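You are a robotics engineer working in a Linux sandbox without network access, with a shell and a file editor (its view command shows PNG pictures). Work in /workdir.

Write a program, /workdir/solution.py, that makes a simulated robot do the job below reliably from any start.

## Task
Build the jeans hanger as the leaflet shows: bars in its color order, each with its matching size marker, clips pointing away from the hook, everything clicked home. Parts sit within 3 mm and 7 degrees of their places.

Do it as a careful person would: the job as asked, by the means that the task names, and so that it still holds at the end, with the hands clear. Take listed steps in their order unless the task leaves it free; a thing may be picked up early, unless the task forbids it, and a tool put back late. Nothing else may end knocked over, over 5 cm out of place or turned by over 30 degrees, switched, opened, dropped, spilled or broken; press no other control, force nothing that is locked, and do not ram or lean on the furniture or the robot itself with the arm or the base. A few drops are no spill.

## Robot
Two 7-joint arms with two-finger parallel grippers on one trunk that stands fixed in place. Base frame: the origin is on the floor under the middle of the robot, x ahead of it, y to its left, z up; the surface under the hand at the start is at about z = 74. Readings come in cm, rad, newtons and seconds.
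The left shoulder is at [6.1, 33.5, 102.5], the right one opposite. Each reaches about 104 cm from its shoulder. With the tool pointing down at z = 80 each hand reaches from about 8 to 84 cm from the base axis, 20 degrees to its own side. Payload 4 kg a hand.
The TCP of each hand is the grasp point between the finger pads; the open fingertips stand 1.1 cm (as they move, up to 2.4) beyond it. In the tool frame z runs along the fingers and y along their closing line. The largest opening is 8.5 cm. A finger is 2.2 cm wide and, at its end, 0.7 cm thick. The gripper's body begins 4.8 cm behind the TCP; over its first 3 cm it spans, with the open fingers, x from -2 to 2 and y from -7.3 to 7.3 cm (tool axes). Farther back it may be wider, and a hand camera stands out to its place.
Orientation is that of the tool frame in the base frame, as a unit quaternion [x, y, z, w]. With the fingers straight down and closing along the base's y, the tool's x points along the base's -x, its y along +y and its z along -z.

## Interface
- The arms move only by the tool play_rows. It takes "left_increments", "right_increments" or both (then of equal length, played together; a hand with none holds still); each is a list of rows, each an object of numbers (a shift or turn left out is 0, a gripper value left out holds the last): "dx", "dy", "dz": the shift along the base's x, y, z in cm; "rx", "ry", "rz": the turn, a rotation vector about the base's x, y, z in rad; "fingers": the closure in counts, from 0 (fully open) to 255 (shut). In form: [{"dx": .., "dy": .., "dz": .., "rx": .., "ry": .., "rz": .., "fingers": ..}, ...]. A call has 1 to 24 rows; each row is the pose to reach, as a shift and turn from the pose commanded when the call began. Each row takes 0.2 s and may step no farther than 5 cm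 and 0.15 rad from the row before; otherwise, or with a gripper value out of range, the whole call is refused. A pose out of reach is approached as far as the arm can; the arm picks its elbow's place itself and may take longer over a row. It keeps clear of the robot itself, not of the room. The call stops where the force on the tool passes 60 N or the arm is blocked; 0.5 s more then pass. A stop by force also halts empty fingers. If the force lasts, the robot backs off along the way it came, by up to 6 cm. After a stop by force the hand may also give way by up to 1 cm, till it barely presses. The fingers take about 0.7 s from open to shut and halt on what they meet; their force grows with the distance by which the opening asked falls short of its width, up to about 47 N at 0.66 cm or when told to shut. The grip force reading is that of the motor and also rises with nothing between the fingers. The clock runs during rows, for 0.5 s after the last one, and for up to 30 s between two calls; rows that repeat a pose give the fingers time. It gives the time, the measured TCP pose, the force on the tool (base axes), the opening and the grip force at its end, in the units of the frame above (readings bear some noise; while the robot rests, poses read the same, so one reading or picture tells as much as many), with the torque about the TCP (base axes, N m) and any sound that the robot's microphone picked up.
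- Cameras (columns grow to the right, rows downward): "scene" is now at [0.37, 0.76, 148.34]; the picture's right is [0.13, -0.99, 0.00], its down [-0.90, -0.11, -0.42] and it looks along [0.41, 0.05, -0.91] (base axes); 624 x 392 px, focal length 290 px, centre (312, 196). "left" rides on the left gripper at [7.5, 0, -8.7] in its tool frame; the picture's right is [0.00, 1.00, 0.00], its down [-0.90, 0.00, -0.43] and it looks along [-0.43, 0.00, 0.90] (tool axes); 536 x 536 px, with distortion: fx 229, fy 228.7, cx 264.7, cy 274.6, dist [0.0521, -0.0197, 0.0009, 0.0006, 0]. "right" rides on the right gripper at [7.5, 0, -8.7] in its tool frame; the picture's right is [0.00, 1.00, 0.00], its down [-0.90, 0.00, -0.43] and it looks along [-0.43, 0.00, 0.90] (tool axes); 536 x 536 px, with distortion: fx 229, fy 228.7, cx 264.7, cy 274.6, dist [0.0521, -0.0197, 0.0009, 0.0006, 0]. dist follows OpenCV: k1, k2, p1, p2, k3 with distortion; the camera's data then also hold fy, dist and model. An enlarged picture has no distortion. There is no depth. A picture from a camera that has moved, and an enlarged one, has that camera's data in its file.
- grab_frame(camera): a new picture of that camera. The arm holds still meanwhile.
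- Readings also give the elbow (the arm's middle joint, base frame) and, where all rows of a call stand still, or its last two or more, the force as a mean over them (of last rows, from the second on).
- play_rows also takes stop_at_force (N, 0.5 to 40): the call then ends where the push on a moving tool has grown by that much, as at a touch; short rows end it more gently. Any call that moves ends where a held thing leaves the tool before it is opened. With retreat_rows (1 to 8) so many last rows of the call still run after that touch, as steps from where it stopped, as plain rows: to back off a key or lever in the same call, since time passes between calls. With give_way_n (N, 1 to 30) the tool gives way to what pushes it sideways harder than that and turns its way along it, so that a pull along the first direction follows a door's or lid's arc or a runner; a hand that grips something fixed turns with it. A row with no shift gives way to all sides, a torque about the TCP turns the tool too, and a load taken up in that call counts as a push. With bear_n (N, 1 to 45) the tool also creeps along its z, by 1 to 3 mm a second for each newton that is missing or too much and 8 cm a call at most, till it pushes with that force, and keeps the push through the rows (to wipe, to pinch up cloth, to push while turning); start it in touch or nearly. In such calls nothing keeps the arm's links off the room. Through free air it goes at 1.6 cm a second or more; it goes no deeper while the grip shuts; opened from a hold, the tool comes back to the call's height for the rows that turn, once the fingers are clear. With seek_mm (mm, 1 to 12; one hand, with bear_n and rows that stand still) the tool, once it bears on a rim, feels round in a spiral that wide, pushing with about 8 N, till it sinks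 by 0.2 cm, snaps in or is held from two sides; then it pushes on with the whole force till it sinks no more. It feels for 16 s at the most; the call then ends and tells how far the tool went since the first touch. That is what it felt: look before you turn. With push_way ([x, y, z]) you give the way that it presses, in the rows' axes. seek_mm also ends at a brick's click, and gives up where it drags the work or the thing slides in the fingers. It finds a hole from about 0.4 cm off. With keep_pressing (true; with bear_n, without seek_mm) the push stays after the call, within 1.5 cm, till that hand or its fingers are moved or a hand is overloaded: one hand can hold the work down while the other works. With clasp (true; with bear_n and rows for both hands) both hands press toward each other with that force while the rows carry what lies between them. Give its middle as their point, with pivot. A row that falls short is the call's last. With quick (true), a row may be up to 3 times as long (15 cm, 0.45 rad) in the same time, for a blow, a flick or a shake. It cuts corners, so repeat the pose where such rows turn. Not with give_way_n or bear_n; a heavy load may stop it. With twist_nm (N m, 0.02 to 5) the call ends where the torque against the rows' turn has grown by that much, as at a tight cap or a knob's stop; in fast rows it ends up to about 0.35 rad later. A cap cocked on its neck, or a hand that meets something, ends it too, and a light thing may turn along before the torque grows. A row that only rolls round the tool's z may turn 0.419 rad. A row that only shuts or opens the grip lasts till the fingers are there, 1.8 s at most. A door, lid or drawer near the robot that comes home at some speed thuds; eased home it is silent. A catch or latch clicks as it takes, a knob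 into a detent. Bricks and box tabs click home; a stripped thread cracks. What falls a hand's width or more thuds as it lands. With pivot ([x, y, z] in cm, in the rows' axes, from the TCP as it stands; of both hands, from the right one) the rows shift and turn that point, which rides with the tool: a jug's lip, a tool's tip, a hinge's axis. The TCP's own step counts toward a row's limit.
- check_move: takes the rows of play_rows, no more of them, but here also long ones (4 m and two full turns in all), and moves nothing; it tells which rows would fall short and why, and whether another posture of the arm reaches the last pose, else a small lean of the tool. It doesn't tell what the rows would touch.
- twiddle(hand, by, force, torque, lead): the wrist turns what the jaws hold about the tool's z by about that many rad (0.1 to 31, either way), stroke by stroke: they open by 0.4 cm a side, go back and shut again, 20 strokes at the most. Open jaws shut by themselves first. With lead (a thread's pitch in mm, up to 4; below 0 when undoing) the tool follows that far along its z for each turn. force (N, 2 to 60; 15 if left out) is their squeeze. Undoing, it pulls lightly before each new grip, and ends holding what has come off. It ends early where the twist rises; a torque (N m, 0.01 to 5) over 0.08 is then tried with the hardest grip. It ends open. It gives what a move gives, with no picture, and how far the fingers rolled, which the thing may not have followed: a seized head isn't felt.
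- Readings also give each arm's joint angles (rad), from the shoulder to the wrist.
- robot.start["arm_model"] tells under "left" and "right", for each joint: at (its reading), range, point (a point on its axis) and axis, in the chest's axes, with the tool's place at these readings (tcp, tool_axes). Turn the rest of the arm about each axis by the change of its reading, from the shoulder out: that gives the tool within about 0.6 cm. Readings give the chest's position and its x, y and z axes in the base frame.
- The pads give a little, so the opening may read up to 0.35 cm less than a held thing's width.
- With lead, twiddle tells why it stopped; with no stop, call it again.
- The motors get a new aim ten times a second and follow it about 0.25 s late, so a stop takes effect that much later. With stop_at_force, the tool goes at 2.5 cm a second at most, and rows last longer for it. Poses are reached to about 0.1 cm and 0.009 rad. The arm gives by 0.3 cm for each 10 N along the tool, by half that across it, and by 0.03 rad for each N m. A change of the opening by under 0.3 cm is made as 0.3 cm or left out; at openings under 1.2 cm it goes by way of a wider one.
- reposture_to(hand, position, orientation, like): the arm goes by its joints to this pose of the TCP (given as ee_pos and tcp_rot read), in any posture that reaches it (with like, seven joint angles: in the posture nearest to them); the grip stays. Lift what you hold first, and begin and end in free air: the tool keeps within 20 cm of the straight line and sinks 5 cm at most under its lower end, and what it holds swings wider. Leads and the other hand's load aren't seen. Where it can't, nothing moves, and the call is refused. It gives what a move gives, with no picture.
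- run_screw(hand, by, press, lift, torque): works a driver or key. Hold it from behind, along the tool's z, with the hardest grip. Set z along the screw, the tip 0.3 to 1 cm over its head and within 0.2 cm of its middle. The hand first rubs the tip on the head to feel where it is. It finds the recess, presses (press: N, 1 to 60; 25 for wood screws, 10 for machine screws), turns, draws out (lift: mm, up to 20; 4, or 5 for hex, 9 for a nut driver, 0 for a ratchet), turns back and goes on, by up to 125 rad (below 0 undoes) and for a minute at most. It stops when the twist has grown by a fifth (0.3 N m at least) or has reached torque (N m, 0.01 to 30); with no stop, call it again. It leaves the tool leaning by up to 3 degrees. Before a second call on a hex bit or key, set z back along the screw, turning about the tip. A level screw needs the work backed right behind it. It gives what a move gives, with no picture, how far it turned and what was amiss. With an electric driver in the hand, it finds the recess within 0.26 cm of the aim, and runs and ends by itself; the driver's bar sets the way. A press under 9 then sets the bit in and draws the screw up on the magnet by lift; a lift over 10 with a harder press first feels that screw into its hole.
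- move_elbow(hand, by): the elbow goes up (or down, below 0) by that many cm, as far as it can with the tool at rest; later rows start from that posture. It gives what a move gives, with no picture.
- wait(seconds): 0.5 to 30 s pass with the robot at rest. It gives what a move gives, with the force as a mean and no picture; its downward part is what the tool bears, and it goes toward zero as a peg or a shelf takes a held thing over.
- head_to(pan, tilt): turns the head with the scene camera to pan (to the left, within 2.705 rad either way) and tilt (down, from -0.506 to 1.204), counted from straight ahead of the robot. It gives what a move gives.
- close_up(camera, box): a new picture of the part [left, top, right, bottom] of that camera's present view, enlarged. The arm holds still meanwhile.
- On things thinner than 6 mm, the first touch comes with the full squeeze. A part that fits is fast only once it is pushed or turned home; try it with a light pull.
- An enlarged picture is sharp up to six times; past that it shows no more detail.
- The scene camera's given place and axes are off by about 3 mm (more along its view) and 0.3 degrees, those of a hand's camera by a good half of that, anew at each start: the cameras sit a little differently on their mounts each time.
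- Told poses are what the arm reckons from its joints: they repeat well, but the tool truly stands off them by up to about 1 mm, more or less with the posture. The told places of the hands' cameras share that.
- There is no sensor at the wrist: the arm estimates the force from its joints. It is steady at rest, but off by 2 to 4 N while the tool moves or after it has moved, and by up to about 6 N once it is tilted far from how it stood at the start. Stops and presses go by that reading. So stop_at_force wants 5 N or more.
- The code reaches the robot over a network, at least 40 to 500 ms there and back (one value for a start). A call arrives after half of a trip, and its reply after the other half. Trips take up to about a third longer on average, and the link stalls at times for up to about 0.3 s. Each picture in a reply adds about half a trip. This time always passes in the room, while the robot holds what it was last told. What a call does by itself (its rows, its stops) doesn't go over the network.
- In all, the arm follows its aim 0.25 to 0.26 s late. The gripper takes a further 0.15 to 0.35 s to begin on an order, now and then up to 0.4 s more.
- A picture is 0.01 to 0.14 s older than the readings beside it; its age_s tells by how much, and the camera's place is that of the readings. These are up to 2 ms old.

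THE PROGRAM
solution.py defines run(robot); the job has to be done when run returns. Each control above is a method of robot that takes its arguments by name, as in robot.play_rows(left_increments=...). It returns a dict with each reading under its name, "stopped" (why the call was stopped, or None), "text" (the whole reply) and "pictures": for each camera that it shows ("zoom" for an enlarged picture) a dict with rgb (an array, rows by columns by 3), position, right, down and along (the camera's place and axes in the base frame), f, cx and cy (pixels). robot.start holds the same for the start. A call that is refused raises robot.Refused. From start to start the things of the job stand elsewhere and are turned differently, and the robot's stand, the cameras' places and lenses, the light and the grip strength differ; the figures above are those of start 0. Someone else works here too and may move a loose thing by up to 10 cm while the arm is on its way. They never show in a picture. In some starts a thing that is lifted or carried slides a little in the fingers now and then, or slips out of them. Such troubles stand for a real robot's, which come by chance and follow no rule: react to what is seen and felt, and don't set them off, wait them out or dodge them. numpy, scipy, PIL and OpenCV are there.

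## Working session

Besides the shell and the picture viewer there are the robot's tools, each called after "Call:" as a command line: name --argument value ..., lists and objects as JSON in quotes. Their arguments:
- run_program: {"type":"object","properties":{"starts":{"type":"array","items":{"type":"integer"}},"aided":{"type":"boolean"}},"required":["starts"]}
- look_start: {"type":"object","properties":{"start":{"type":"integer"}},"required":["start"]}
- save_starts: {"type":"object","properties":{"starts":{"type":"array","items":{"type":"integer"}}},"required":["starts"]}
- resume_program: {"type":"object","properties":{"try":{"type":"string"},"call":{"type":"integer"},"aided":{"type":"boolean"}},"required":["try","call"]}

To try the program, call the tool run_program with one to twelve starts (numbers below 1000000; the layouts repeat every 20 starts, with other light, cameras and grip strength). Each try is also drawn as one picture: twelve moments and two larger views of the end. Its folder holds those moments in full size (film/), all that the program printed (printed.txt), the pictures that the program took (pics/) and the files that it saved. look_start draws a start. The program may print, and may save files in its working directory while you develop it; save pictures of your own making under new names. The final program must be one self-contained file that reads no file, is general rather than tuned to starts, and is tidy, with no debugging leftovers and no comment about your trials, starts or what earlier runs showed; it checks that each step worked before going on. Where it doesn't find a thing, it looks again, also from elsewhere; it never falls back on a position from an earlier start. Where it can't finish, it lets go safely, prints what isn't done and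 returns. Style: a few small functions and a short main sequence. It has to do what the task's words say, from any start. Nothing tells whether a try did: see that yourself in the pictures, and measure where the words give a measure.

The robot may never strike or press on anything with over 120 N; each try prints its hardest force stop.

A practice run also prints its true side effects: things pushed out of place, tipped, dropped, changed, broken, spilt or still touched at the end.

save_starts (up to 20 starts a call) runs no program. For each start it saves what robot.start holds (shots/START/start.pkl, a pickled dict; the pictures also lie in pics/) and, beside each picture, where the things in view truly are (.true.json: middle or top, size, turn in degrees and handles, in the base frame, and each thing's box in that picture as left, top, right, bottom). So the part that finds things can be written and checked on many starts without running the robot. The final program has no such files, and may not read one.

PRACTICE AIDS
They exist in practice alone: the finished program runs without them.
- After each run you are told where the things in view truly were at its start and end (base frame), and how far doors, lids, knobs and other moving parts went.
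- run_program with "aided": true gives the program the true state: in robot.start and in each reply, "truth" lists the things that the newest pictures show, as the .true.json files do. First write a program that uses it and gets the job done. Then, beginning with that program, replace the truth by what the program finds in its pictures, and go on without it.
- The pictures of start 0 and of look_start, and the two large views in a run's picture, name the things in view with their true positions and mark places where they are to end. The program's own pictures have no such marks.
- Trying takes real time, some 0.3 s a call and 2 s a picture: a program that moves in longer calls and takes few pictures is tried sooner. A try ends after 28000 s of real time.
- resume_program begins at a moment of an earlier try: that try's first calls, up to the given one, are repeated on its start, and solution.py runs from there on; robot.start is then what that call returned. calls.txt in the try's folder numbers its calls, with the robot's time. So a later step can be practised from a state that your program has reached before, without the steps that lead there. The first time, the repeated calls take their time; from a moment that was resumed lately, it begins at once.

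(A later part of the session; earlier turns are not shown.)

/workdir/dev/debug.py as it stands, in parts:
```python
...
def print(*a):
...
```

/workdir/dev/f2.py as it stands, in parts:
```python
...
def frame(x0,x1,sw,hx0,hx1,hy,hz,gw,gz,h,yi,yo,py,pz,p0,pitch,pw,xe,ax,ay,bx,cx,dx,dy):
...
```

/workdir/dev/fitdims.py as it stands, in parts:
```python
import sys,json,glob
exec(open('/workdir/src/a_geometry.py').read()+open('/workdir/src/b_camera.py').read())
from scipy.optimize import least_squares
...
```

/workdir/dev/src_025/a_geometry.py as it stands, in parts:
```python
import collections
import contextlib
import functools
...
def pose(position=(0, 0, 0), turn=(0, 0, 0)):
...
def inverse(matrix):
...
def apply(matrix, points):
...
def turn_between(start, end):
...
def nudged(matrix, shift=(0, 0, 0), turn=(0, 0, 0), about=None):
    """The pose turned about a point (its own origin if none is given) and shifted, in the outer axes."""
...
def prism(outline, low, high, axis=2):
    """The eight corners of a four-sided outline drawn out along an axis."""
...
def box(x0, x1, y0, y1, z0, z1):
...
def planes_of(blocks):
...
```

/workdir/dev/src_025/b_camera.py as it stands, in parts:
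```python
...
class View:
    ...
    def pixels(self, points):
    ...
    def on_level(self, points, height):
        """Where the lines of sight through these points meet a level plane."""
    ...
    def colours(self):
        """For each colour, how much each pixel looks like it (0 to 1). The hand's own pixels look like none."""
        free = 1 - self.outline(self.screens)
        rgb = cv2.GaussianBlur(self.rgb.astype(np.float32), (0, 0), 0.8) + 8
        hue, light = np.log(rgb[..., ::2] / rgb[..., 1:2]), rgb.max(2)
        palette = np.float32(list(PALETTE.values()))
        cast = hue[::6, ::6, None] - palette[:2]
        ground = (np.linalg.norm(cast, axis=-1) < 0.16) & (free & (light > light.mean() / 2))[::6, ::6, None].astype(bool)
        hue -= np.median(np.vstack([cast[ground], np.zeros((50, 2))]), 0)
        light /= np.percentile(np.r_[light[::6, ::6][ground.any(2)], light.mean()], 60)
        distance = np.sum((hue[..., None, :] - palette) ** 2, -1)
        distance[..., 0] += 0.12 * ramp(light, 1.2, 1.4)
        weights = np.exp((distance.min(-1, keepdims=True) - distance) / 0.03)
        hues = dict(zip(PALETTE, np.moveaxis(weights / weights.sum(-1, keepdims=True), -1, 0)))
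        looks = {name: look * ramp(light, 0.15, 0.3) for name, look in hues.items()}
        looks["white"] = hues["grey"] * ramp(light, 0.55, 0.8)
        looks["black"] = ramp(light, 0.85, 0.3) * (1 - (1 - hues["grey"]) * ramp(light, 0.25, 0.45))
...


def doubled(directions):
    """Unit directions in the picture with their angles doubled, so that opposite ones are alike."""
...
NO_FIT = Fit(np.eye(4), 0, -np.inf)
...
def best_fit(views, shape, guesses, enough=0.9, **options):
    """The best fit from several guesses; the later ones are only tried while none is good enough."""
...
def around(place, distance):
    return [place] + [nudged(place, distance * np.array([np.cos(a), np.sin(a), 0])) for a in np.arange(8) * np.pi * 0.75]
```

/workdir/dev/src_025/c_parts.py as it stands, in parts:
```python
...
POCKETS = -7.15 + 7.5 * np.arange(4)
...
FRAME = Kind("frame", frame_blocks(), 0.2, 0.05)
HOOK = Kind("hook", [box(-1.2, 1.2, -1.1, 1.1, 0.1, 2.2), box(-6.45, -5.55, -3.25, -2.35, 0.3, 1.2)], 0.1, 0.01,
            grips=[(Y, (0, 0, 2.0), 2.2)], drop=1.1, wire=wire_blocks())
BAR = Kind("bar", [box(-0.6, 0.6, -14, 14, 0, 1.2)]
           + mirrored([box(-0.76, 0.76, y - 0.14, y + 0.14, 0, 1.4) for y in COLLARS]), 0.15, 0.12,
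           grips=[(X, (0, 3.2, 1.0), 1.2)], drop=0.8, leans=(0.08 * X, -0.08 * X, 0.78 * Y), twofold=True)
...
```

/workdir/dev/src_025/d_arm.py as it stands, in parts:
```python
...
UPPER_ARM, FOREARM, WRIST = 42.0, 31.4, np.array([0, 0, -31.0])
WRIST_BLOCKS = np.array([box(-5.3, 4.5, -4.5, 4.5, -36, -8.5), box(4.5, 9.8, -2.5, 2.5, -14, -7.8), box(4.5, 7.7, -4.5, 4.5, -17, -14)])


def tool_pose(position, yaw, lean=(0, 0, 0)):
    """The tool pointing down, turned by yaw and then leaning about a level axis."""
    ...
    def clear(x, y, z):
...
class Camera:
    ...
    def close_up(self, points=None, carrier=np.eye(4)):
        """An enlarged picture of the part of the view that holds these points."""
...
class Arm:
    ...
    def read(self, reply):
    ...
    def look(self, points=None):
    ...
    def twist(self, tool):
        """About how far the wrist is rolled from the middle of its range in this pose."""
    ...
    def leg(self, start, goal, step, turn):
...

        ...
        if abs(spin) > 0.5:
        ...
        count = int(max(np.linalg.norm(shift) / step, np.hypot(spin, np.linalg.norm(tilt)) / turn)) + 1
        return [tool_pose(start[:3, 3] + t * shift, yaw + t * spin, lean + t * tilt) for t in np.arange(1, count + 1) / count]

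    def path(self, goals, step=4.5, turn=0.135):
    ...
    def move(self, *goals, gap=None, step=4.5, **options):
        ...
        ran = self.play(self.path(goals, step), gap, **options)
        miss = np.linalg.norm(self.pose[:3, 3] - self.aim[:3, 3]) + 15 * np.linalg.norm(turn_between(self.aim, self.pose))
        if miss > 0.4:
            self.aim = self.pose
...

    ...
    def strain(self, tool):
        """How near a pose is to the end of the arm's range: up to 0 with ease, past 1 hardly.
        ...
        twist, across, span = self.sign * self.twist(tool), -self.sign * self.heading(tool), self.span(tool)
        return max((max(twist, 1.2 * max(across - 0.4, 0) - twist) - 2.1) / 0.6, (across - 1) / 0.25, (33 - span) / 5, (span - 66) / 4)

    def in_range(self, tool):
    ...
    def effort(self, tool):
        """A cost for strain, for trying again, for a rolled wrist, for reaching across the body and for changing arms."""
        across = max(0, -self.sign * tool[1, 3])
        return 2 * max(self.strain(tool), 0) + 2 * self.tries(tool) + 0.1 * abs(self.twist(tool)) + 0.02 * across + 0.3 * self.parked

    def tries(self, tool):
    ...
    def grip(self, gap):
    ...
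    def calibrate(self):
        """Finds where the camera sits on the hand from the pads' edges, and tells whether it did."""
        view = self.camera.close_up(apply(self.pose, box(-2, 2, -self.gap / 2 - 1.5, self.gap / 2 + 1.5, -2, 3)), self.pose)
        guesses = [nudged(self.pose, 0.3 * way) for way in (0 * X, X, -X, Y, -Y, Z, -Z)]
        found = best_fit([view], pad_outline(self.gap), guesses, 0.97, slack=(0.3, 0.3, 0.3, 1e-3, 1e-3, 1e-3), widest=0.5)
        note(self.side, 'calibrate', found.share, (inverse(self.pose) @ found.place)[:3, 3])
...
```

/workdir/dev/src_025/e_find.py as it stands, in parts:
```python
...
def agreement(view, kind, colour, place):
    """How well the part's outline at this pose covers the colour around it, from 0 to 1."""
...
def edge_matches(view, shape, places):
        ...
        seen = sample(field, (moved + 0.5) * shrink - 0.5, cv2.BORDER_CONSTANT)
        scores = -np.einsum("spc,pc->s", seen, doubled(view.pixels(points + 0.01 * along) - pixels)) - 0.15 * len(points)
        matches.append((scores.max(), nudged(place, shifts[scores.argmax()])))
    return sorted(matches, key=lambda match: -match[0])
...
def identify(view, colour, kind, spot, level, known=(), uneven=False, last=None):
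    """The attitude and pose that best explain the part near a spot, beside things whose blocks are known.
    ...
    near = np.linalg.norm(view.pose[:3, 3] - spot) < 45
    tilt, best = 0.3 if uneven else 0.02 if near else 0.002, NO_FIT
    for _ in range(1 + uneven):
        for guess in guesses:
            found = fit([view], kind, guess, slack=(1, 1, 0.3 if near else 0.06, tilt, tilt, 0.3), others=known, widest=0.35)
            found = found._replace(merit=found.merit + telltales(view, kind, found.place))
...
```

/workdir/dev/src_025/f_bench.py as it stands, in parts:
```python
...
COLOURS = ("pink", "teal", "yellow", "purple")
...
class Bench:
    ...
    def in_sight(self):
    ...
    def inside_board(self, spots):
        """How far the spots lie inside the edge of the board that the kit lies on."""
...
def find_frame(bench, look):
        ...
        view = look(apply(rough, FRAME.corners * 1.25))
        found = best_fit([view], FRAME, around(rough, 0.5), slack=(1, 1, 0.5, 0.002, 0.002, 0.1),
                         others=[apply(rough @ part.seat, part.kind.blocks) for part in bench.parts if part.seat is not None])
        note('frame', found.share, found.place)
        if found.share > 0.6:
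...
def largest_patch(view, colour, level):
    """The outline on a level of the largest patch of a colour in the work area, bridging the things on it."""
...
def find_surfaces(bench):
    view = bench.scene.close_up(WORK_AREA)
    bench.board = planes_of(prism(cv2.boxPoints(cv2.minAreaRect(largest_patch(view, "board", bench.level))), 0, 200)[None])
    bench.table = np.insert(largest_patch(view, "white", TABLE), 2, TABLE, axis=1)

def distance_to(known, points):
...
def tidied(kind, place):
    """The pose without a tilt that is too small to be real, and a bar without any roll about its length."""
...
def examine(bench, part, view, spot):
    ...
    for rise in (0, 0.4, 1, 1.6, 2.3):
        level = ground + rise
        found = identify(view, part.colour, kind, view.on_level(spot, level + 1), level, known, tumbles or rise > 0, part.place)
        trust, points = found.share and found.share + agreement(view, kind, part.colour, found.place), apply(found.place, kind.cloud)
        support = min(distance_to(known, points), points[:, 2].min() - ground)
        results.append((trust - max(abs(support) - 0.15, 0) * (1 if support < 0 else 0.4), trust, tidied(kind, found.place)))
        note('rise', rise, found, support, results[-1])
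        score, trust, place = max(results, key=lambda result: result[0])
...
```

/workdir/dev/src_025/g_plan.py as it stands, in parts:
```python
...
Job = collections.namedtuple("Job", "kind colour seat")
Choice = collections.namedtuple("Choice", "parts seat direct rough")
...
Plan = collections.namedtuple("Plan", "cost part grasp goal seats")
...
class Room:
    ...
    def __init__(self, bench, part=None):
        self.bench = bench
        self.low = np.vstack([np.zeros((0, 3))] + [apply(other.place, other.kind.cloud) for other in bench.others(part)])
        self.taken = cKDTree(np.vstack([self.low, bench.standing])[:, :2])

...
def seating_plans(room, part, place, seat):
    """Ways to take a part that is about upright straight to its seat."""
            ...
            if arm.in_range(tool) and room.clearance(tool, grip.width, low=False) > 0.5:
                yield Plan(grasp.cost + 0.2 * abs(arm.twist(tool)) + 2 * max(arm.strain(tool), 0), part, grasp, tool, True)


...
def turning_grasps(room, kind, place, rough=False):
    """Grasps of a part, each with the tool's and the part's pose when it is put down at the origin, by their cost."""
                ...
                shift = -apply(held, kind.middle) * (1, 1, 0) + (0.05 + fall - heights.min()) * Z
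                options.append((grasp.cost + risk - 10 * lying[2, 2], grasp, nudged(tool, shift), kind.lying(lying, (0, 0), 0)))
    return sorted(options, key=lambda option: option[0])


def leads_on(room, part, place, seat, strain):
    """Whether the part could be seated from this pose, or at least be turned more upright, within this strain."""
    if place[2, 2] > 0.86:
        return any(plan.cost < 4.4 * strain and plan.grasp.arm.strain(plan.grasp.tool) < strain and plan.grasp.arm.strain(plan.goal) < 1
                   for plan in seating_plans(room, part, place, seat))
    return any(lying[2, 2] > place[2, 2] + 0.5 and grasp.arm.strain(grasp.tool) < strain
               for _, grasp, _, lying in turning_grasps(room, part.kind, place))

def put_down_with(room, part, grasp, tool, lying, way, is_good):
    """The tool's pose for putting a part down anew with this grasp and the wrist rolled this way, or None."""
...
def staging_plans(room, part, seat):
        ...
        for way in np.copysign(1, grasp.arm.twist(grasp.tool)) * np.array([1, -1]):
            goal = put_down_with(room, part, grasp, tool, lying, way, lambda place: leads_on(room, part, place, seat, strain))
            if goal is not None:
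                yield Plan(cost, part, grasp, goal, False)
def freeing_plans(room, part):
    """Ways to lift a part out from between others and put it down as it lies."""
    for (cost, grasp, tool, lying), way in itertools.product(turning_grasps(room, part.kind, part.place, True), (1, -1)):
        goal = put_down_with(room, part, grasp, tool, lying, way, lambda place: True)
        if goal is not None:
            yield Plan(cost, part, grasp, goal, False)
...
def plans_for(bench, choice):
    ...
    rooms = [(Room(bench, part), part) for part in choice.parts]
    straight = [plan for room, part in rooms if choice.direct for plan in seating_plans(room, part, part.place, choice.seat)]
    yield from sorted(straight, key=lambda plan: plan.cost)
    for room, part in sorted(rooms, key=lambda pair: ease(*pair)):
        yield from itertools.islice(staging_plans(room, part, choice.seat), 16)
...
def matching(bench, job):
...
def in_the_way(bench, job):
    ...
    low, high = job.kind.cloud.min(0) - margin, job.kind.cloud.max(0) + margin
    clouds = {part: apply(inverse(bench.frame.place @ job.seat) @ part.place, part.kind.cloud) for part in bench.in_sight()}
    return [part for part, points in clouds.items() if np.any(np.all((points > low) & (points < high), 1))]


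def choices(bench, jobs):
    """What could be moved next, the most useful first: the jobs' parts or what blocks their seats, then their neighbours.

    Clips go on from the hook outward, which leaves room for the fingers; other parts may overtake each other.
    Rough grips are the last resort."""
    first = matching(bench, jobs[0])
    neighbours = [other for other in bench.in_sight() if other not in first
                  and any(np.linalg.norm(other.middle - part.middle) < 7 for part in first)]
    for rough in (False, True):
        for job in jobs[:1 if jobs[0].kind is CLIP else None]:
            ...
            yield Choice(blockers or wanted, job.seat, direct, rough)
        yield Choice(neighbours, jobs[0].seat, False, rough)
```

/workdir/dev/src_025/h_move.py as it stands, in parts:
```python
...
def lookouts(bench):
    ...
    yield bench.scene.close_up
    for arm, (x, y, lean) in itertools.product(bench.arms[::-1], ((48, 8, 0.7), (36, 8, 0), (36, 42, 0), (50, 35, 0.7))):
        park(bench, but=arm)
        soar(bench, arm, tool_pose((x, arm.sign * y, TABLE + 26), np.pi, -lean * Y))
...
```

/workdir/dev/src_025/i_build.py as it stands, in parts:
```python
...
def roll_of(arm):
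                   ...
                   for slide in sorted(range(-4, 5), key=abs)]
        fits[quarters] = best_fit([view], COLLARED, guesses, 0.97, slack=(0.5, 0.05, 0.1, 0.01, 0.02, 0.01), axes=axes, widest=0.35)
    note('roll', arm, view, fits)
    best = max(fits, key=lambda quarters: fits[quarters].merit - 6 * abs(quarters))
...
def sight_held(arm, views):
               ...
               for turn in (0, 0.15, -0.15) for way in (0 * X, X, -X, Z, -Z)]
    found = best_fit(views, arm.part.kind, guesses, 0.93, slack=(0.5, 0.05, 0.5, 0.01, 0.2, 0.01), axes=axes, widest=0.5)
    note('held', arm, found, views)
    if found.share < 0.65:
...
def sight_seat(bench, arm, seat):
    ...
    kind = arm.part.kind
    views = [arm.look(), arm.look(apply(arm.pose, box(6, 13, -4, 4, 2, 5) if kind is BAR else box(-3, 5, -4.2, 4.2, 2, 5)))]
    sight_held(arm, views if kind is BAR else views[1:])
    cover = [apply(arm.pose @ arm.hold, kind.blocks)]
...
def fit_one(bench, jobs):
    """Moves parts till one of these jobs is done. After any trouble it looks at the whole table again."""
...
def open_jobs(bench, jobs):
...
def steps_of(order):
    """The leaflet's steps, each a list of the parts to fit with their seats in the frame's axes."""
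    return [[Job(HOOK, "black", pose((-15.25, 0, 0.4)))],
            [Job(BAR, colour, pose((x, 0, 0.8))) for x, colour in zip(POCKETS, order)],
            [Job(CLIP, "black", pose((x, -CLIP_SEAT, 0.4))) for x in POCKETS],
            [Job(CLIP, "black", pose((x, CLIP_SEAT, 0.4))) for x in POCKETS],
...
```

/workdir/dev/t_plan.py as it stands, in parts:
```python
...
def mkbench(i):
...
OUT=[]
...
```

View /tmp/m.png

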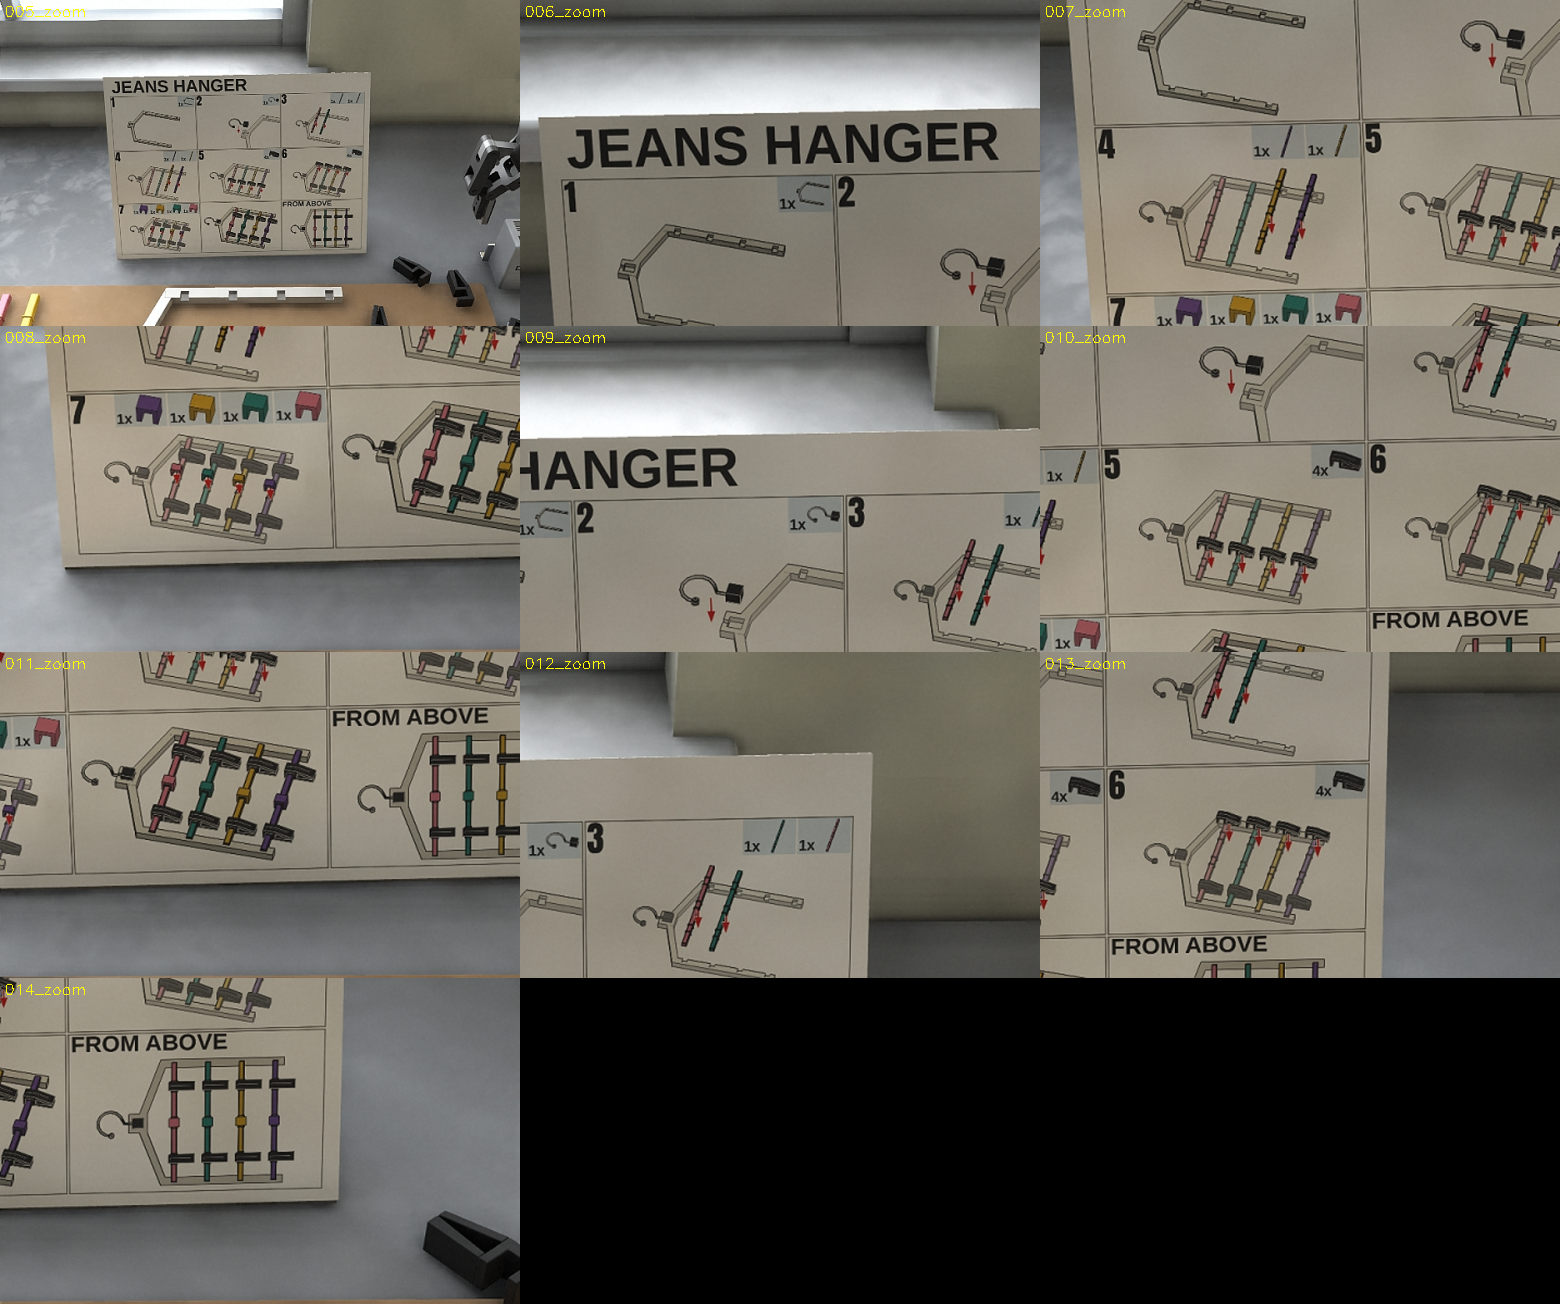

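```bash
cd /workdir; for f in runs/02[2356]_start*/log.txt; do grep -o 'SEATED [a-z]* bar True' $f | awk '{printf "%s ",$2} END{print ""}'; done | sort | uniq -c
python - <<'EOF'
def sub(f,a,b):
    f='src/'+f; s=open(f).read(); assert s.count(a)==1,(f,a,s.count(a)); open(f,'w').write(s.replace(a,b))
sub('a_geometry.py','import collections\n','''"""Builds the jeans hanger.

The parts are found by fitting their shapes to the pictures. Each is turned upright if need be, lined up with its seat
by sight and pressed in till it clicks. `run` is at the end."""

import collections
''')
f='b_camera.py'
sub(f,'''        ground = (np.linalg.norm(cast, axis=-1) < 0.16) & (free & (light > light.mean() / 2))[::6, ::6, None].astype(bool)
''','''        lit = (free > 0) & (light > light.mean() / 2)
        ground = (np.linalg.norm(cast, axis=-1) < 0.16) & lit[::6, ::6, None]
''')
sub(f,'''    return [place] + [nudged(place, distance * np.array([np.cos(a), np.sin(a), 0])) for a in np.arange(8) * np.pi * 0.75]
''','''    angles = np.arange(8) * np.pi * 0.75
    return [place] + [nudged(place, distance * (np.cos(angle) * X + np.sin(angle) * Y)) for angle in angles]
''')
f='d_arm.py'
sub(f,'box(4.5, 9.8, -2.5, 2.5, -14, -7.8), box(','box(4.5, 9.8, -2.5, 2.5, -14, -7.8),\n                         box(')
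sub(f,'''        return [tool_pose(start[:3, 3] + t * shift, yaw + t * spin, lean + t * tilt) for t in np.arange(1, count + 1) / count]
''','''        shares = np.arange(1, count + 1) / count
        return [tool_pose(start[:3, 3] + t * shift, yaw + t * spin, lean + t * tilt) for t in shares]
''')
sub(f,'''        miss = np.linalg.norm(self.pose[:3, 3] - self.aim[:3, 3]) + 15 * np.linalg.norm(turn_between(self.aim, self.pose))
''','''        miss = np.linalg.norm((self.pose - self.aim)[:3, 3]) + 15 * np.linalg.norm(turn_between(self.aim, self.pose))
''')
sub(f,'''        return max((max(twist, 1.2 * max(across - 0.4, 0) - twist) - 2.1) / 0.6, (across - 1) / 0.25, (33 - span) / 5, (span - 66) / 4)
''','''        wound = max(twist, 1.2 * max(across - 0.4, 0) - twist)
        return max((wound - 2.1) / 0.6, (across - 1) / 0.25, (33 - span) / 5, (span - 66) / 4)
''')
sub(f,'"""A cost for strain, for trying again, for a rolled wrist, for reaching across the body and for changing arms."""','"""A cost for strain, trying again, a rolled wrist, reaching across the body and changing arms."""')
sub(f,'''        return 2 * max(self.strain(tool), 0) + 2 * self.tries(tool) + 0.1 * abs(self.twist(tool)) + 0.02 * across + 0.3 * self.parked
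''','''        return (2 * max(self.strain(tool), 0) + 2 * self.tries(tool) + 0.1 * abs(self.twist(tool))
                + 0.02 * across + 0.3 * self.parked)
''')
sub(f,'''        view = self.camera.close_up(apply(self.pose, box(-2, 2, -self.gap / 2 - 1.5, self.gap / 2 + 1.5, -2, 3)), self.pose)
''','''        side = self.gap / 2 + 1.5
        view = self.camera.close_up(apply(self.pose, box(-2, 2, -side, side, -2, 3)), self.pose)
''')
sub(f,'''guesses, 0.97, slack=(0.3, 0.3, 0.3, 1e-3, 1e-3, 1e-3), widest=0.5)''','''guesses, 0.97, slack=(0.3,) * 3 + (0.001,) * 3, widest=0.5)''')
f='e_find.py'
sub(f,'''        scores = -np.einsum("spc,pc->s", seen, doubled(view.pixels(points + 0.01 * along) - pixels)) - 0.15 * len(points)
''','''        expected = -doubled(view.pixels(points + 0.01 * along) - pixels)
        scores = np.einsum("spc,pc->s", seen, expected) - 0.15 * len(points)
''')
sub(f,'''    tilt, best = 0.3 if uneven else 0.02 if near else 0.002, NO_FIT
''','''    tilt = 0.3 if uneven else 0.02 if near else 0.002
    slack, best = (1, 1, 0.3 if near else 0.06, tilt, tilt, 0.3), NO_FIT
''')
sub(f,'slack=(1, 1, 0.3 if near else 0.06, tilt, tilt, 0.3), others=known','slack=slack, others=known')
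f='f_bench.py'
sub(f,'''        found = best_fit([view], FRAME, around(rough, 0.5), slack=(1, 1, 0.5, 0.002, 0.002, 0.1),
                         others=[apply(rough @ part.seat, part.kind.blocks) for part in bench.parts if part.seat is not None])
''','''        fitted = [apply(rough @ part.seat, part.kind.blocks) for part in bench.parts if part.seat is not None]
        found = best_fit([view], FRAME, around(rough, 0.5), slack=(1, 1, 0.5, 0.002, 0.002, 0.1), others=fitted)
''')
sub(f,'''    bench.board = planes_of(prism(cv2.boxPoints(cv2.minAreaRect(largest_patch(view, "board", bench.level))), 0, 200)[None])
''','''    corners = cv2.boxPoints(cv2.minAreaRect(largest_patch(view, "board", bench.level)))
    bench.board = planes_of(prism(corners, 0, 200)[None])
''')
sub(f,'''        level = ground + rise
        found = identify(view, part.colour, kind, view.on_level(spot, level + 1), level, known, tumbles or rise > 0, part.place)
        trust, points = found.share and found.share + agreement(view, kind, part.colour, found.place), apply(found.place, kind.cloud)
        support = min(distance_to(known, points), points[:, 2].min() - ground)
        results.append((trust - max(abs(support) - 0.15, 0) * (1 if support < 0 else 0.4), trust, tidied(kind, found.place)))
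''','''        level, uneven = ground + rise, tumbles or rise > 0
        found = identify(view, part.colour, kind, view.on_level(spot, level + 1), level, known, uneven, part.place)
        trust = found.share and found.share + agreement(view, kind, part.colour, found.place)
        points = apply(found.place, kind.cloud)
        support = min(distance_to(known, points), points[:, 2].min() - ground)
        doubt = max(abs(support) - 0.15, 0) * (1 if support < 0 else 0.4)
        results.append((trust - doubt, trust, tidied(kind, found.place)))
''')
f='g_plan.py'
sub(f,'''        self.low = np.vstack([np.zeros((0, 3))] + [apply(other.place, other.kind.cloud) for other in bench.others(part)])
''','''        self.low = np.vstack([apply(other.place, other.kind.cloud) for other in bench.others(part)])
''')
sub(f,'''                yield Plan(grasp.cost + 0.2 * abs(arm.twist(tool)) + 2 * max(arm.strain(tool), 0), part, grasp, tool, True)
''','''                cost = grasp.cost + 0.2 * abs(arm.twist(tool)) + 2 * max(arm.strain(tool), 0)
                yield Plan(cost, part, grasp, tool, True)
''')
sub(f,'''                options.append((grasp.cost + risk - 10 * lying[2, 2], grasp, nudged(tool, shift), kind.lying(lying, (0, 0), 0)))
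''','''                cost = grasp.cost + risk - 10 * lying[2, 2]
                options.append((cost, grasp, nudged(tool, shift), kind.lying(lying, (0, 0), 0)))
''')
sub(f,'''def leads_on(room, part, place, seat, strain):''','''def leads_on(room, part, seat, strain, place):''')
sub(f,'''        return any(plan.cost < 4.4 * strain and plan.grasp.arm.strain(plan.grasp.tool) < strain and plan.grasp.arm.strain(plan.goal) < 1
                   for plan in seating_plans(room, part, place, seat))
''','''        return any(cost < 4.4 * strain and grasp.arm.strain(grasp.tool) < strain and grasp.arm.strain(goal) < 1
                   for cost, _, grasp, goal, _ in seating_plans(room, part, place, seat))
''')
sub(f,'def put_down_with(room, part, grasp, tool, lying, way, is_good):','def put_down_with(room, part, grasp, tool, lying, way, is_good=lambda place: True):')
sub(f,'''            goal = put_down_with(room, part, grasp, tool, lying, way, lambda place: leads_on(room, part, place, seat, strain))
''','''            is_good = functools.partial(leads_on, room, part, seat, strain)
            goal = put_down_with(room, part, grasp, tool, lying, way, is_good)
''')
sub(f,'''    for (cost, grasp, tool, lying), way in itertools.product(turning_grasps(room, part.kind, part.place, True), (1, -1)):
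        goal = put_down_with(room, part, grasp, tool, lying, way, lambda place: True)
''','''    options = turning_grasps(room, part.kind, part.place, rough=True)
    for (cost, grasp, tool, lying), way in itertools.product(options, (1, -1)):
        goal = put_down_with(room, part, grasp, tool, lying, way)
''')
sub(f,'''    straight = [plan for room, part in rooms if choice.direct for plan in seating_plans(room, part, part.place, choice.seat)]
    yield from sorted(straight, key=lambda plan: plan.cost)
''','''    if choice.direct:
        straight = [plan for room, part in rooms for plan in seating_plans(room, part, part.place, choice.seat)]
        yield from sorted(straight, key=lambda plan: plan.cost)
''')
sub(f,'''    clouds = {part: apply(inverse(bench.frame.place @ job.seat) @ part.place, part.kind.cloud) for part in bench.in_sight()}
''','''    to_seat = inverse(bench.frame.place @ job.seat)
    clouds = {part: apply(to_seat @ part.place, part.kind.cloud) for part in bench.in_sight()}
''')
sub(f,'''"""What could be moved next, the most useful first: the jobs' parts or what blocks their seats, then their neighbours.

    Clips go on from the hook outward, which leaves room for the fingers; other parts may overtake each other.
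    Rough grips are the last resort."""''','''"""What could be moved next, the most useful first: the jobs' parts or what blocks their seats, then neighbours.

    Clips go on from the hook outward, which leaves room for the fingers; the other parts of a step go in any order.
    Rough grips are the last resort."""''')
f='h_move.py'
sub(f,'''    for arm, (x, y, lean) in itertools.product(bench.arms[::-1], ((48, 8, 0.7), (36, 8, 0), (36, 42, 0), (50, 35, 0.7))):
''','''    places = (48, 8, 0.7), (36, 8, 0), (36, 42, 0), (50, 35, 0.7)
    for arm, (x, y, lean) in itertools.product(bench.arms[::-1], places):
''')
f='i_build.py'
sub(f,'''guesses, 0.97, slack=(0.5, 0.05, 0.1, 0.01, 0.02, 0.01), axes=axes, widest=0.35)''','''guesses, 0.97, slack=(0.5, 0.05, 0.1, 0.01, 0.02, 0.01),
                                  axes=axes, widest=0.35)''')
sub(f,'''guesses, 0.93, slack=(0.5, 0.05, 0.5, 0.01, 0.2, 0.01), axes=axes, widest=0.5)''','''guesses, 0.93, slack=(0.5, 0.05, 0.5, 0.01, 0.2, 0.01),
                     axes=axes, widest=0.5)''')
sub(f,'''    views = [arm.look(), arm.look(apply(arm.pose, box(6, 13, -4, 4, 2, 5) if kind is BAR else box(-3, 5, -4.2, 4.2, 2, 5)))]
''','''    detail = box(6, 13, -4, 4, 2, 5) if kind is BAR else box(-3, 5, -4.2, 4.2, 2, 5)
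    views = [arm.look(), arm.look(apply(arm.pose, detail))]
''')
sub(f,'''    return [[Job(HOOK, "black", pose((-15.25, 0, 0.4)))],
            [Job(BAR, colour, pose((x, 0, 0.8))) for x, colour in zip(POCKETS, order)],
''','''    bars = [Job(BAR, colour, pose((x, 0, 0.8))) for x, colour in zip(POCKETS, order)]
    return [[Job(HOOK, "black", pose((-15.25, 0, 0.4)))],
            bars[:2],
            bars[2:],
''')
EOF
awk 'length>120 && $0 !~ /^ *note\(/ {print FILENAME":"FNR":"$0}' src/*.py; sed -n '/^def identify/,/^def standing/p' src/e_find.py
```

```text
      1 pink teal yellow 
     35 pink teal yellow purple 
      1 teal purple yellow pink 
      1 teal yellow pink purple 
def identify(view, colour, kind, spot, level, known=(), uneven=False, last=None):
    """The attitude and pose that best explain the part near a spot, beside things whose blocks are known.

    On `uneven` ground it may lean. `last` is a pose in which it was seen before."""
    likeness = view.colours[colour] * (1 - view.outline(np.concatenate([NOTHING, *known])))
    matches = outline_matches(view, likeness, kind, spot, 7 if kind is HOOK else 2, level, kind.leans if uneven else ())
    places, guesses = [place for score, place in matches[:300] if score > 0.6 * matches[0][0]], []
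    for _, place in edge_matches(view, kind.wired, places) if places else ():
        if len(guesses) < 16 and all(angle_apart(kind, place, guess) > 0.8 / kind.length for guess in guesses):
            guesses.append(place)
    guesses += [] if last is None else [last]
    near = np.linalg.norm(view.pose[:3, 3] - spot) < 45
    tilt = 0.3 if uneven else 0.02 if near else 0.002
    slack, best = (1, 1, 0.3 if near else 0.06, tilt, tilt, 0.3), NO_FIT
    for _ in range(1 + uneven):
        for guess in guesses:
            found = fit([view], kind, guess, slack=slack, others=known, widest=0.35)
            found = found._replace(merit=found.merit + telltales(view, kind, found.place))
            best = max(best, found, key=lambda result: result.merit)
        guesses = rocked(kind, best.place, 0.14) if guesses else ()
    return best


def standing_points(views, lowest):
```

```bash
cd /workdir; for f in runs/02[2356]_start*/log.txt; do o=$(grep -o 'SEATED [a-z]* bar True' $f | awk '{printf "%s ",$2}'); case "$o" in teal*) echo $f $o; grep -n "bar" $f | grep -v "held\|height\|  bar \|roll" | head -24 | cut -c1-170;; esac; done
```

```text
runs/023_start54/log.txt teal purple yellow pink
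18:[87 181s] look teal bar 1.76 [40.04 48.59 74.69 -0.    0.   89.89] err [-0.06  0.09  0.09] yaw -0 tilt 0/0
19:[88 181s] TAKE teal bar left seat cost 0.0 w 1.2 o 2.4 0 0 [43.24 48.58 77.57] [43.36  3.91 78.37]
42:[144 290s] SEATED teal bar True
43:[147 293s] look pink bar 1.70 [37.26 38.19 74.65 -0.    0.   89.46] err [-0.04  0.09  0.05] yaw -1 tilt 0/0
44:[150 320s] look purple bar 1.67 [40.04 44.07 74.66 -0.    0.   89.81] err [-0.06  0.07  0.06] yaw -0 tilt 0/0
45:[151 320s] TAKE purple bar left seat cost 0.0 w 1.2 o 2.4 0 0 [43.24 44.06 77.54] [ 43.26 -10.94  78.37]
67:[189 363s] SEATED purple bar True
68:[192 367s] look yellow bar 1.72 [40.08 35.04 74.69 -0.    0.   89.84] err [-0.02  0.04  0.09] yaw -0 tilt 0/0
69:[193 367s] TAKE yellow bar left seat cost 2.3 w 1.2 o 2.4 0 0 [43.28 35.03 77.77] [43.35 -3.51 78.57]
78:[215 394s] SEATED yellow bar True
79:[218 398s] look pink bar 1.69 [37.29 38.16 74.66 -0.   -0.   89.43] err [-0.01  0.06  0.06] yaw -1 tilt 0/0
80:[219 398s] TAKE pink bar left seat cost 0.0 w 1.2 o 2.4 0 0 [40.49 38.13 77.54] [43.36 11.4  78.37]
99:[254 437s] SEATED pink bar True
runs/025_start46/log.txt teal yellow pink purple
29:[98 179s] look pink bar 1.70 [50.25 39.47 74.69  0.    0.   90.33] err [ 0.15 -0.03  0.09] yaw 0 tilt 0/0
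30:[99 179s] TAKE pink bar left seat cost 0.0 w 1.2 o 2.4 0 0 [53.45 39.49 77.57] [53.32 11.58 78.42]
32:[106 191s] DROP pink bar [53.36 22.08 82.02] in frame [-17.64   3.29   7.28]
33:[109 195s] Looking again: the pink bar slipped out of the fingers.
35:[130 204s] found pink bar [-20.4    0.97   0.72] err [ 1.36  0.48 -0.84] yaw 2 tilt 0/174
36:[134 241s] look teal bar 1.78 [50.21 48.45 74.67 -0.    0.   90.25] err [ 0.11 -0.05  0.07] yaw 0 tilt 0/0
37:[135 241s] TAKE teal bar left seat cost 0.0 w 1.2 o 2.4 0 0 [53.41 48.47 77.55] [53.4   3.93 78.42]
46:[157 274s] SEATED teal bar True
47:[160 278s] look yellow bar 1.71 [50.25 34.94 74.68  0.    0.   90.24] err [ 0.15 -0.06  0.08] yaw 0 tilt 0/0
48:[161 278s] TAKE yellow bar left seat cost 0.0 w 1.2 o 2.4 0 0 [53.45 34.95 77.56] [53.47 -3.54 78.42]
69:[198 330s] SEATED yellow bar True
71:[201 334s] look pink bar 1.64 [49.92 24.18 75.8  -4.13  0.   92.58] err [ 0.07 -0.02  0.2 ] yaw 1 tilt 4/174
72:[202 334s] TAKE pink bar left seat cost 1.8 w 1.2 o 2.4 4 0 [52.9  24.32 78.9 ] [53.24 11.44 78.42]
74:[209 346s] DROP pink bar [53.22 14.69 82.2 ] in frame [-10.4    3.19   7.46]
75:[212 350s] Looking again: the pink bar slipped out of the fingers.
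78:[231 359s] found pink bar [-9.61  0.56  1.4 ] err [ 0.68  0.13 -0.76] yaw -0 tilt 0/135
81:[235 395s] look pink bar 1.60 [49.77 13.6  76.11 -0.    0.   90.11] err [-0.23 -0.1  -0.09] yaw 0 tilt 0/135
82:[236 395s] TAKE pink bar left seat cost 0.2 w 1.2 o 2.4 0 0 [52.97 13.61 78.99] [53.32 11.37 78.42]
83:[241 406s] Looking again: the fingers missed the pink bar.
87:[260 416s] found pink bar [-9.48  0.18  1.99] err [ 0.3   0.   -0.17] yaw 0 tilt 0/135
89:[264 454s] look pink bar 1.61 [49.98 13.62 76.57  2.62  0.   90.09] err [ 0.02 -0.08  0.37] yaw 0 tilt 3/135
90:[265 454s] TAKE pink bar right seat cost 1.5 w 1.2 o 2.4 -3 0 [53.31 13.62 79.3 ] [53.31 11.37 78.42]
91:[270 465s] Looking again: the fingers missed the pink bar.
96:[289 475s] found pink bar [-9.59 -2.52  2.59] err [-2.5  -0.09  0.43] yaw 0 tilt 0/135
```

```bash
cd /workdir; export OMP_NUM_THREADS=1; python - <<'EOF'
def sub(f,a,b):
    f='src/'+f; s=open(f).read(); assert s.count(a)==1,(f,a,s.count(a)); open(f,'w').write(s.replace(a,b))
f='g_plan.py'
sub(f,'''def choices(bench, jobs):''','''def neighbours(bench, parts):
    """The other loose parts that lie close to these, the closest first."""
    blocks = [apply(part.place, part.kind.blocks) for part in parts]
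    gaps = {other: distance_to(blocks, apply(other.place, other.kind.cloud)) for other in bench.in_sight()}
    return sorted((other for other in gaps if other not in parts and gaps[other] < 5), key=gaps.get)


def choices(bench, jobs):''')
sub(f,'''    first = matching(bench, jobs[0])
    neighbours = [other for other in bench.in_sight() if other not in first
                  and any(np.linalg.norm(other.middle - part.middle) < 7 for part in first)]
''','')
sub(f,'''        yield Choice(neighbours, jobs[0].seat, False, rough)
''','''        for other in neighbours(bench, matching(bench, jobs[0])):
            yield Choice([other], jobs[0].seat, False, rough)
''')
EOF
cat > dev/t_bars.py <<'EOF'
import sys; args=sys.argv[1:]; sys.argv=sys.argv[:1]
exec(open('/workdir/dev/t_plan.py').read())
rng=np.random.default_rng(int(args[0]))
_co=carry_out
def carry_out(b,plan,seat):
    _co(b,plan,seat); OUT[-1]=plan.part.colour[:2]+('' if plan.seats else '*' if plan.grasp.grip.give==0.4 else '**')
for n in range(int(args[1])):
    i=rng.integers(20); b=mkbench(i); bars=[p for p in b.parts if p.kind is BAR]
    while True:
        p=bars[rng.integers(4)]; a=rng.uniform(0,6.28); q=nudged(p.place,rng.uniform(2,8)*np.array([np.cos(a),np.sin(a),0]),rng.normal()*0.03*Z)
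        g=distance_to(b.blocks(p),apply(q,BAR.points))
        if 0.1<g<1.6 and b.inside_board(q[:3,3])>1: p.place=q; break
    OUT.clear(); t=time.time()
    try:
        for st in steps_of(COLOURS)[:3]:
            for _ in st: fit_one(b,open_jobs(b,st))
    except (Trouble,RuntimeError) as e: OUT.append('FAIL')
    print(i,p.colour,'gap %.1f'%g,'%.0fs'%(time.time()-t),*OUT,flush=True)
EOF
(timeout 500 python dev/t_bars.py 1 20 > /tmp/a0.txt 2>&1 &); timeout 500 python dev/t_bars.py 2 20 > /tmp/a1.txt 2>&1; sleep 30; cat /tmp/a0.txt /tmp/a1.txt | grep -v Looking; python dev/t_plan.py 14
```

```text
9 yellow gap 1.1 1s bl te ye* pi ye pu
7 yellow gap 0.4 8s bl te pu* pu* pu* pu* pu* pu* pu* pu* pu* pu* pu* pu* pu* pu* pu* pu* pu* pu* pu* pu* FAIL
13 purple gap 0.3 1s bl te FAIL
0 teal gap 0.1 0s bl pi FAIL
17 purple gap 0.5 16s bl te ye* ye* ye* ye* ye* ye* ye* ye* ye* ye* ye* ye* ye* ye* ye* ye* ye* ye* ye* ye* FAIL
4 pink gap 0.7 0s bl pi te ye pu
13 purple gap 0.1 14s bl te ye* ye* ye* ye* ye* ye* ye* ye* ye* ye* ye* ye* ye* ye* ye* ye* ye* ye* ye* ye* FAIL
15 yellow gap 0.9 0s bl pi te ye pu
15 pink gap 0.7 0s bl pi te ye pu
5 pink gap 0.4 0s bl te FAIL
8 pink gap 1.3 0s bl pi te ye pu
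0 pink gap 0.3 0s bl te FAIL
9 purple gap 0.3 15s bl te ye* ye* ye* ye* ye* ye* ye* ye* ye* ye* ye* ye* ye* ye* ye* ye* ye* ye* ye* ye* FAIL
9 pink gap 1.5 3s bl pi* pi te ye pu
1 teal gap 0.6 0s bl pi FAIL
18 teal gap 1.0 8s bl pi pu* te ye pu
6 purple gap 1.4 0s bl pi pu* te ye pu
16 yellow gap 1.5 0s bl pi te ye* ye pu
4 pink gap 1.0 25s bl te pi* pi ye pu
0 teal gap 0.4 53s bl FAIL
16 purple gap 1.5 0s bl pi te ye pu
18 yellow gap 0.6 95s bl te pu* pu* pu* pu* pu* pu* pu* pu* pu* pu* pu* pu* pu* pu* pu* pu* pu* pu* pu* pu* FAIL
14 teal gap 1.3 49s bl te pu* pi* pi ye pu
3 purple gap 0.5 1s bl te ye* FAIL
15 yellow gap 0.3 16s bl te pu* pu* pu* pu* pu* pu* pu* pu* pu* pu* pu* pu* pu* pu* pu* pu* pu* pu* pu* pu* FAIL
19 yellow gap 1.2 0s bl pi te ye pu
16 pink gap 1.3 0s bl pi te ye pu
9 purple gap 1.5 0s bl pi te ye pu
15 pink gap 1.3 160s bl te FAIL
15 teal gap 0.8 0s bl pi te ye pu
8 teal gap 0.6 0s bl pi FAIL
18 yellow gap 1.2 0s bl pi te ye pu
1 purple gap 0.2 0s bl pi te FAIL
5 yellow gap 0.3 19s bl te pu* pu* pu* pu* pu* pu* pu* pu* pu* pu* pu* pu* pu* pu* pu* pu* pu* pu* pu* pu* FAIL
12 pink gap 1.4 0s bl pi te ye pu
19 yellow gap 0.1 6s bl te pu* pu* pu* pu* pu* pu* pu* pu* pu* pu* pu* pu* pu* pu* pu* pu* pu* pu* pu* pu* FAIL
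12 pink gap 1.4 0s bl pi te ye pu
14 pink gap 1.5 0s bl pi te ye pu
8 yellow gap 0.6 0s bl pi te ye pu
5 pink gap 0.2 61s bl pu* FAIL
14 60s Rh Lb [lb 1>1 0/0 c2.7] [lb 1>1 -12/0 c3.3] Lb Lb Lb [rc 0>1 -24/58] Lc [rc 0>1 -24/58] Rc [rc 0>1 -24/58] Rc [rc 0>1 -12/58] Rc [rc 0>1 -24/58 c2.8] Rc [rc 0>1 -24/58 c3.1] Rc [rc -0>1 -12/58 c2.5] Rc [rc 0>1 -12/58 c3.2] Rc Lm(3.2) Rm [lm 0>1 43/-24 c7.2] Rm Rm(2.5)
```

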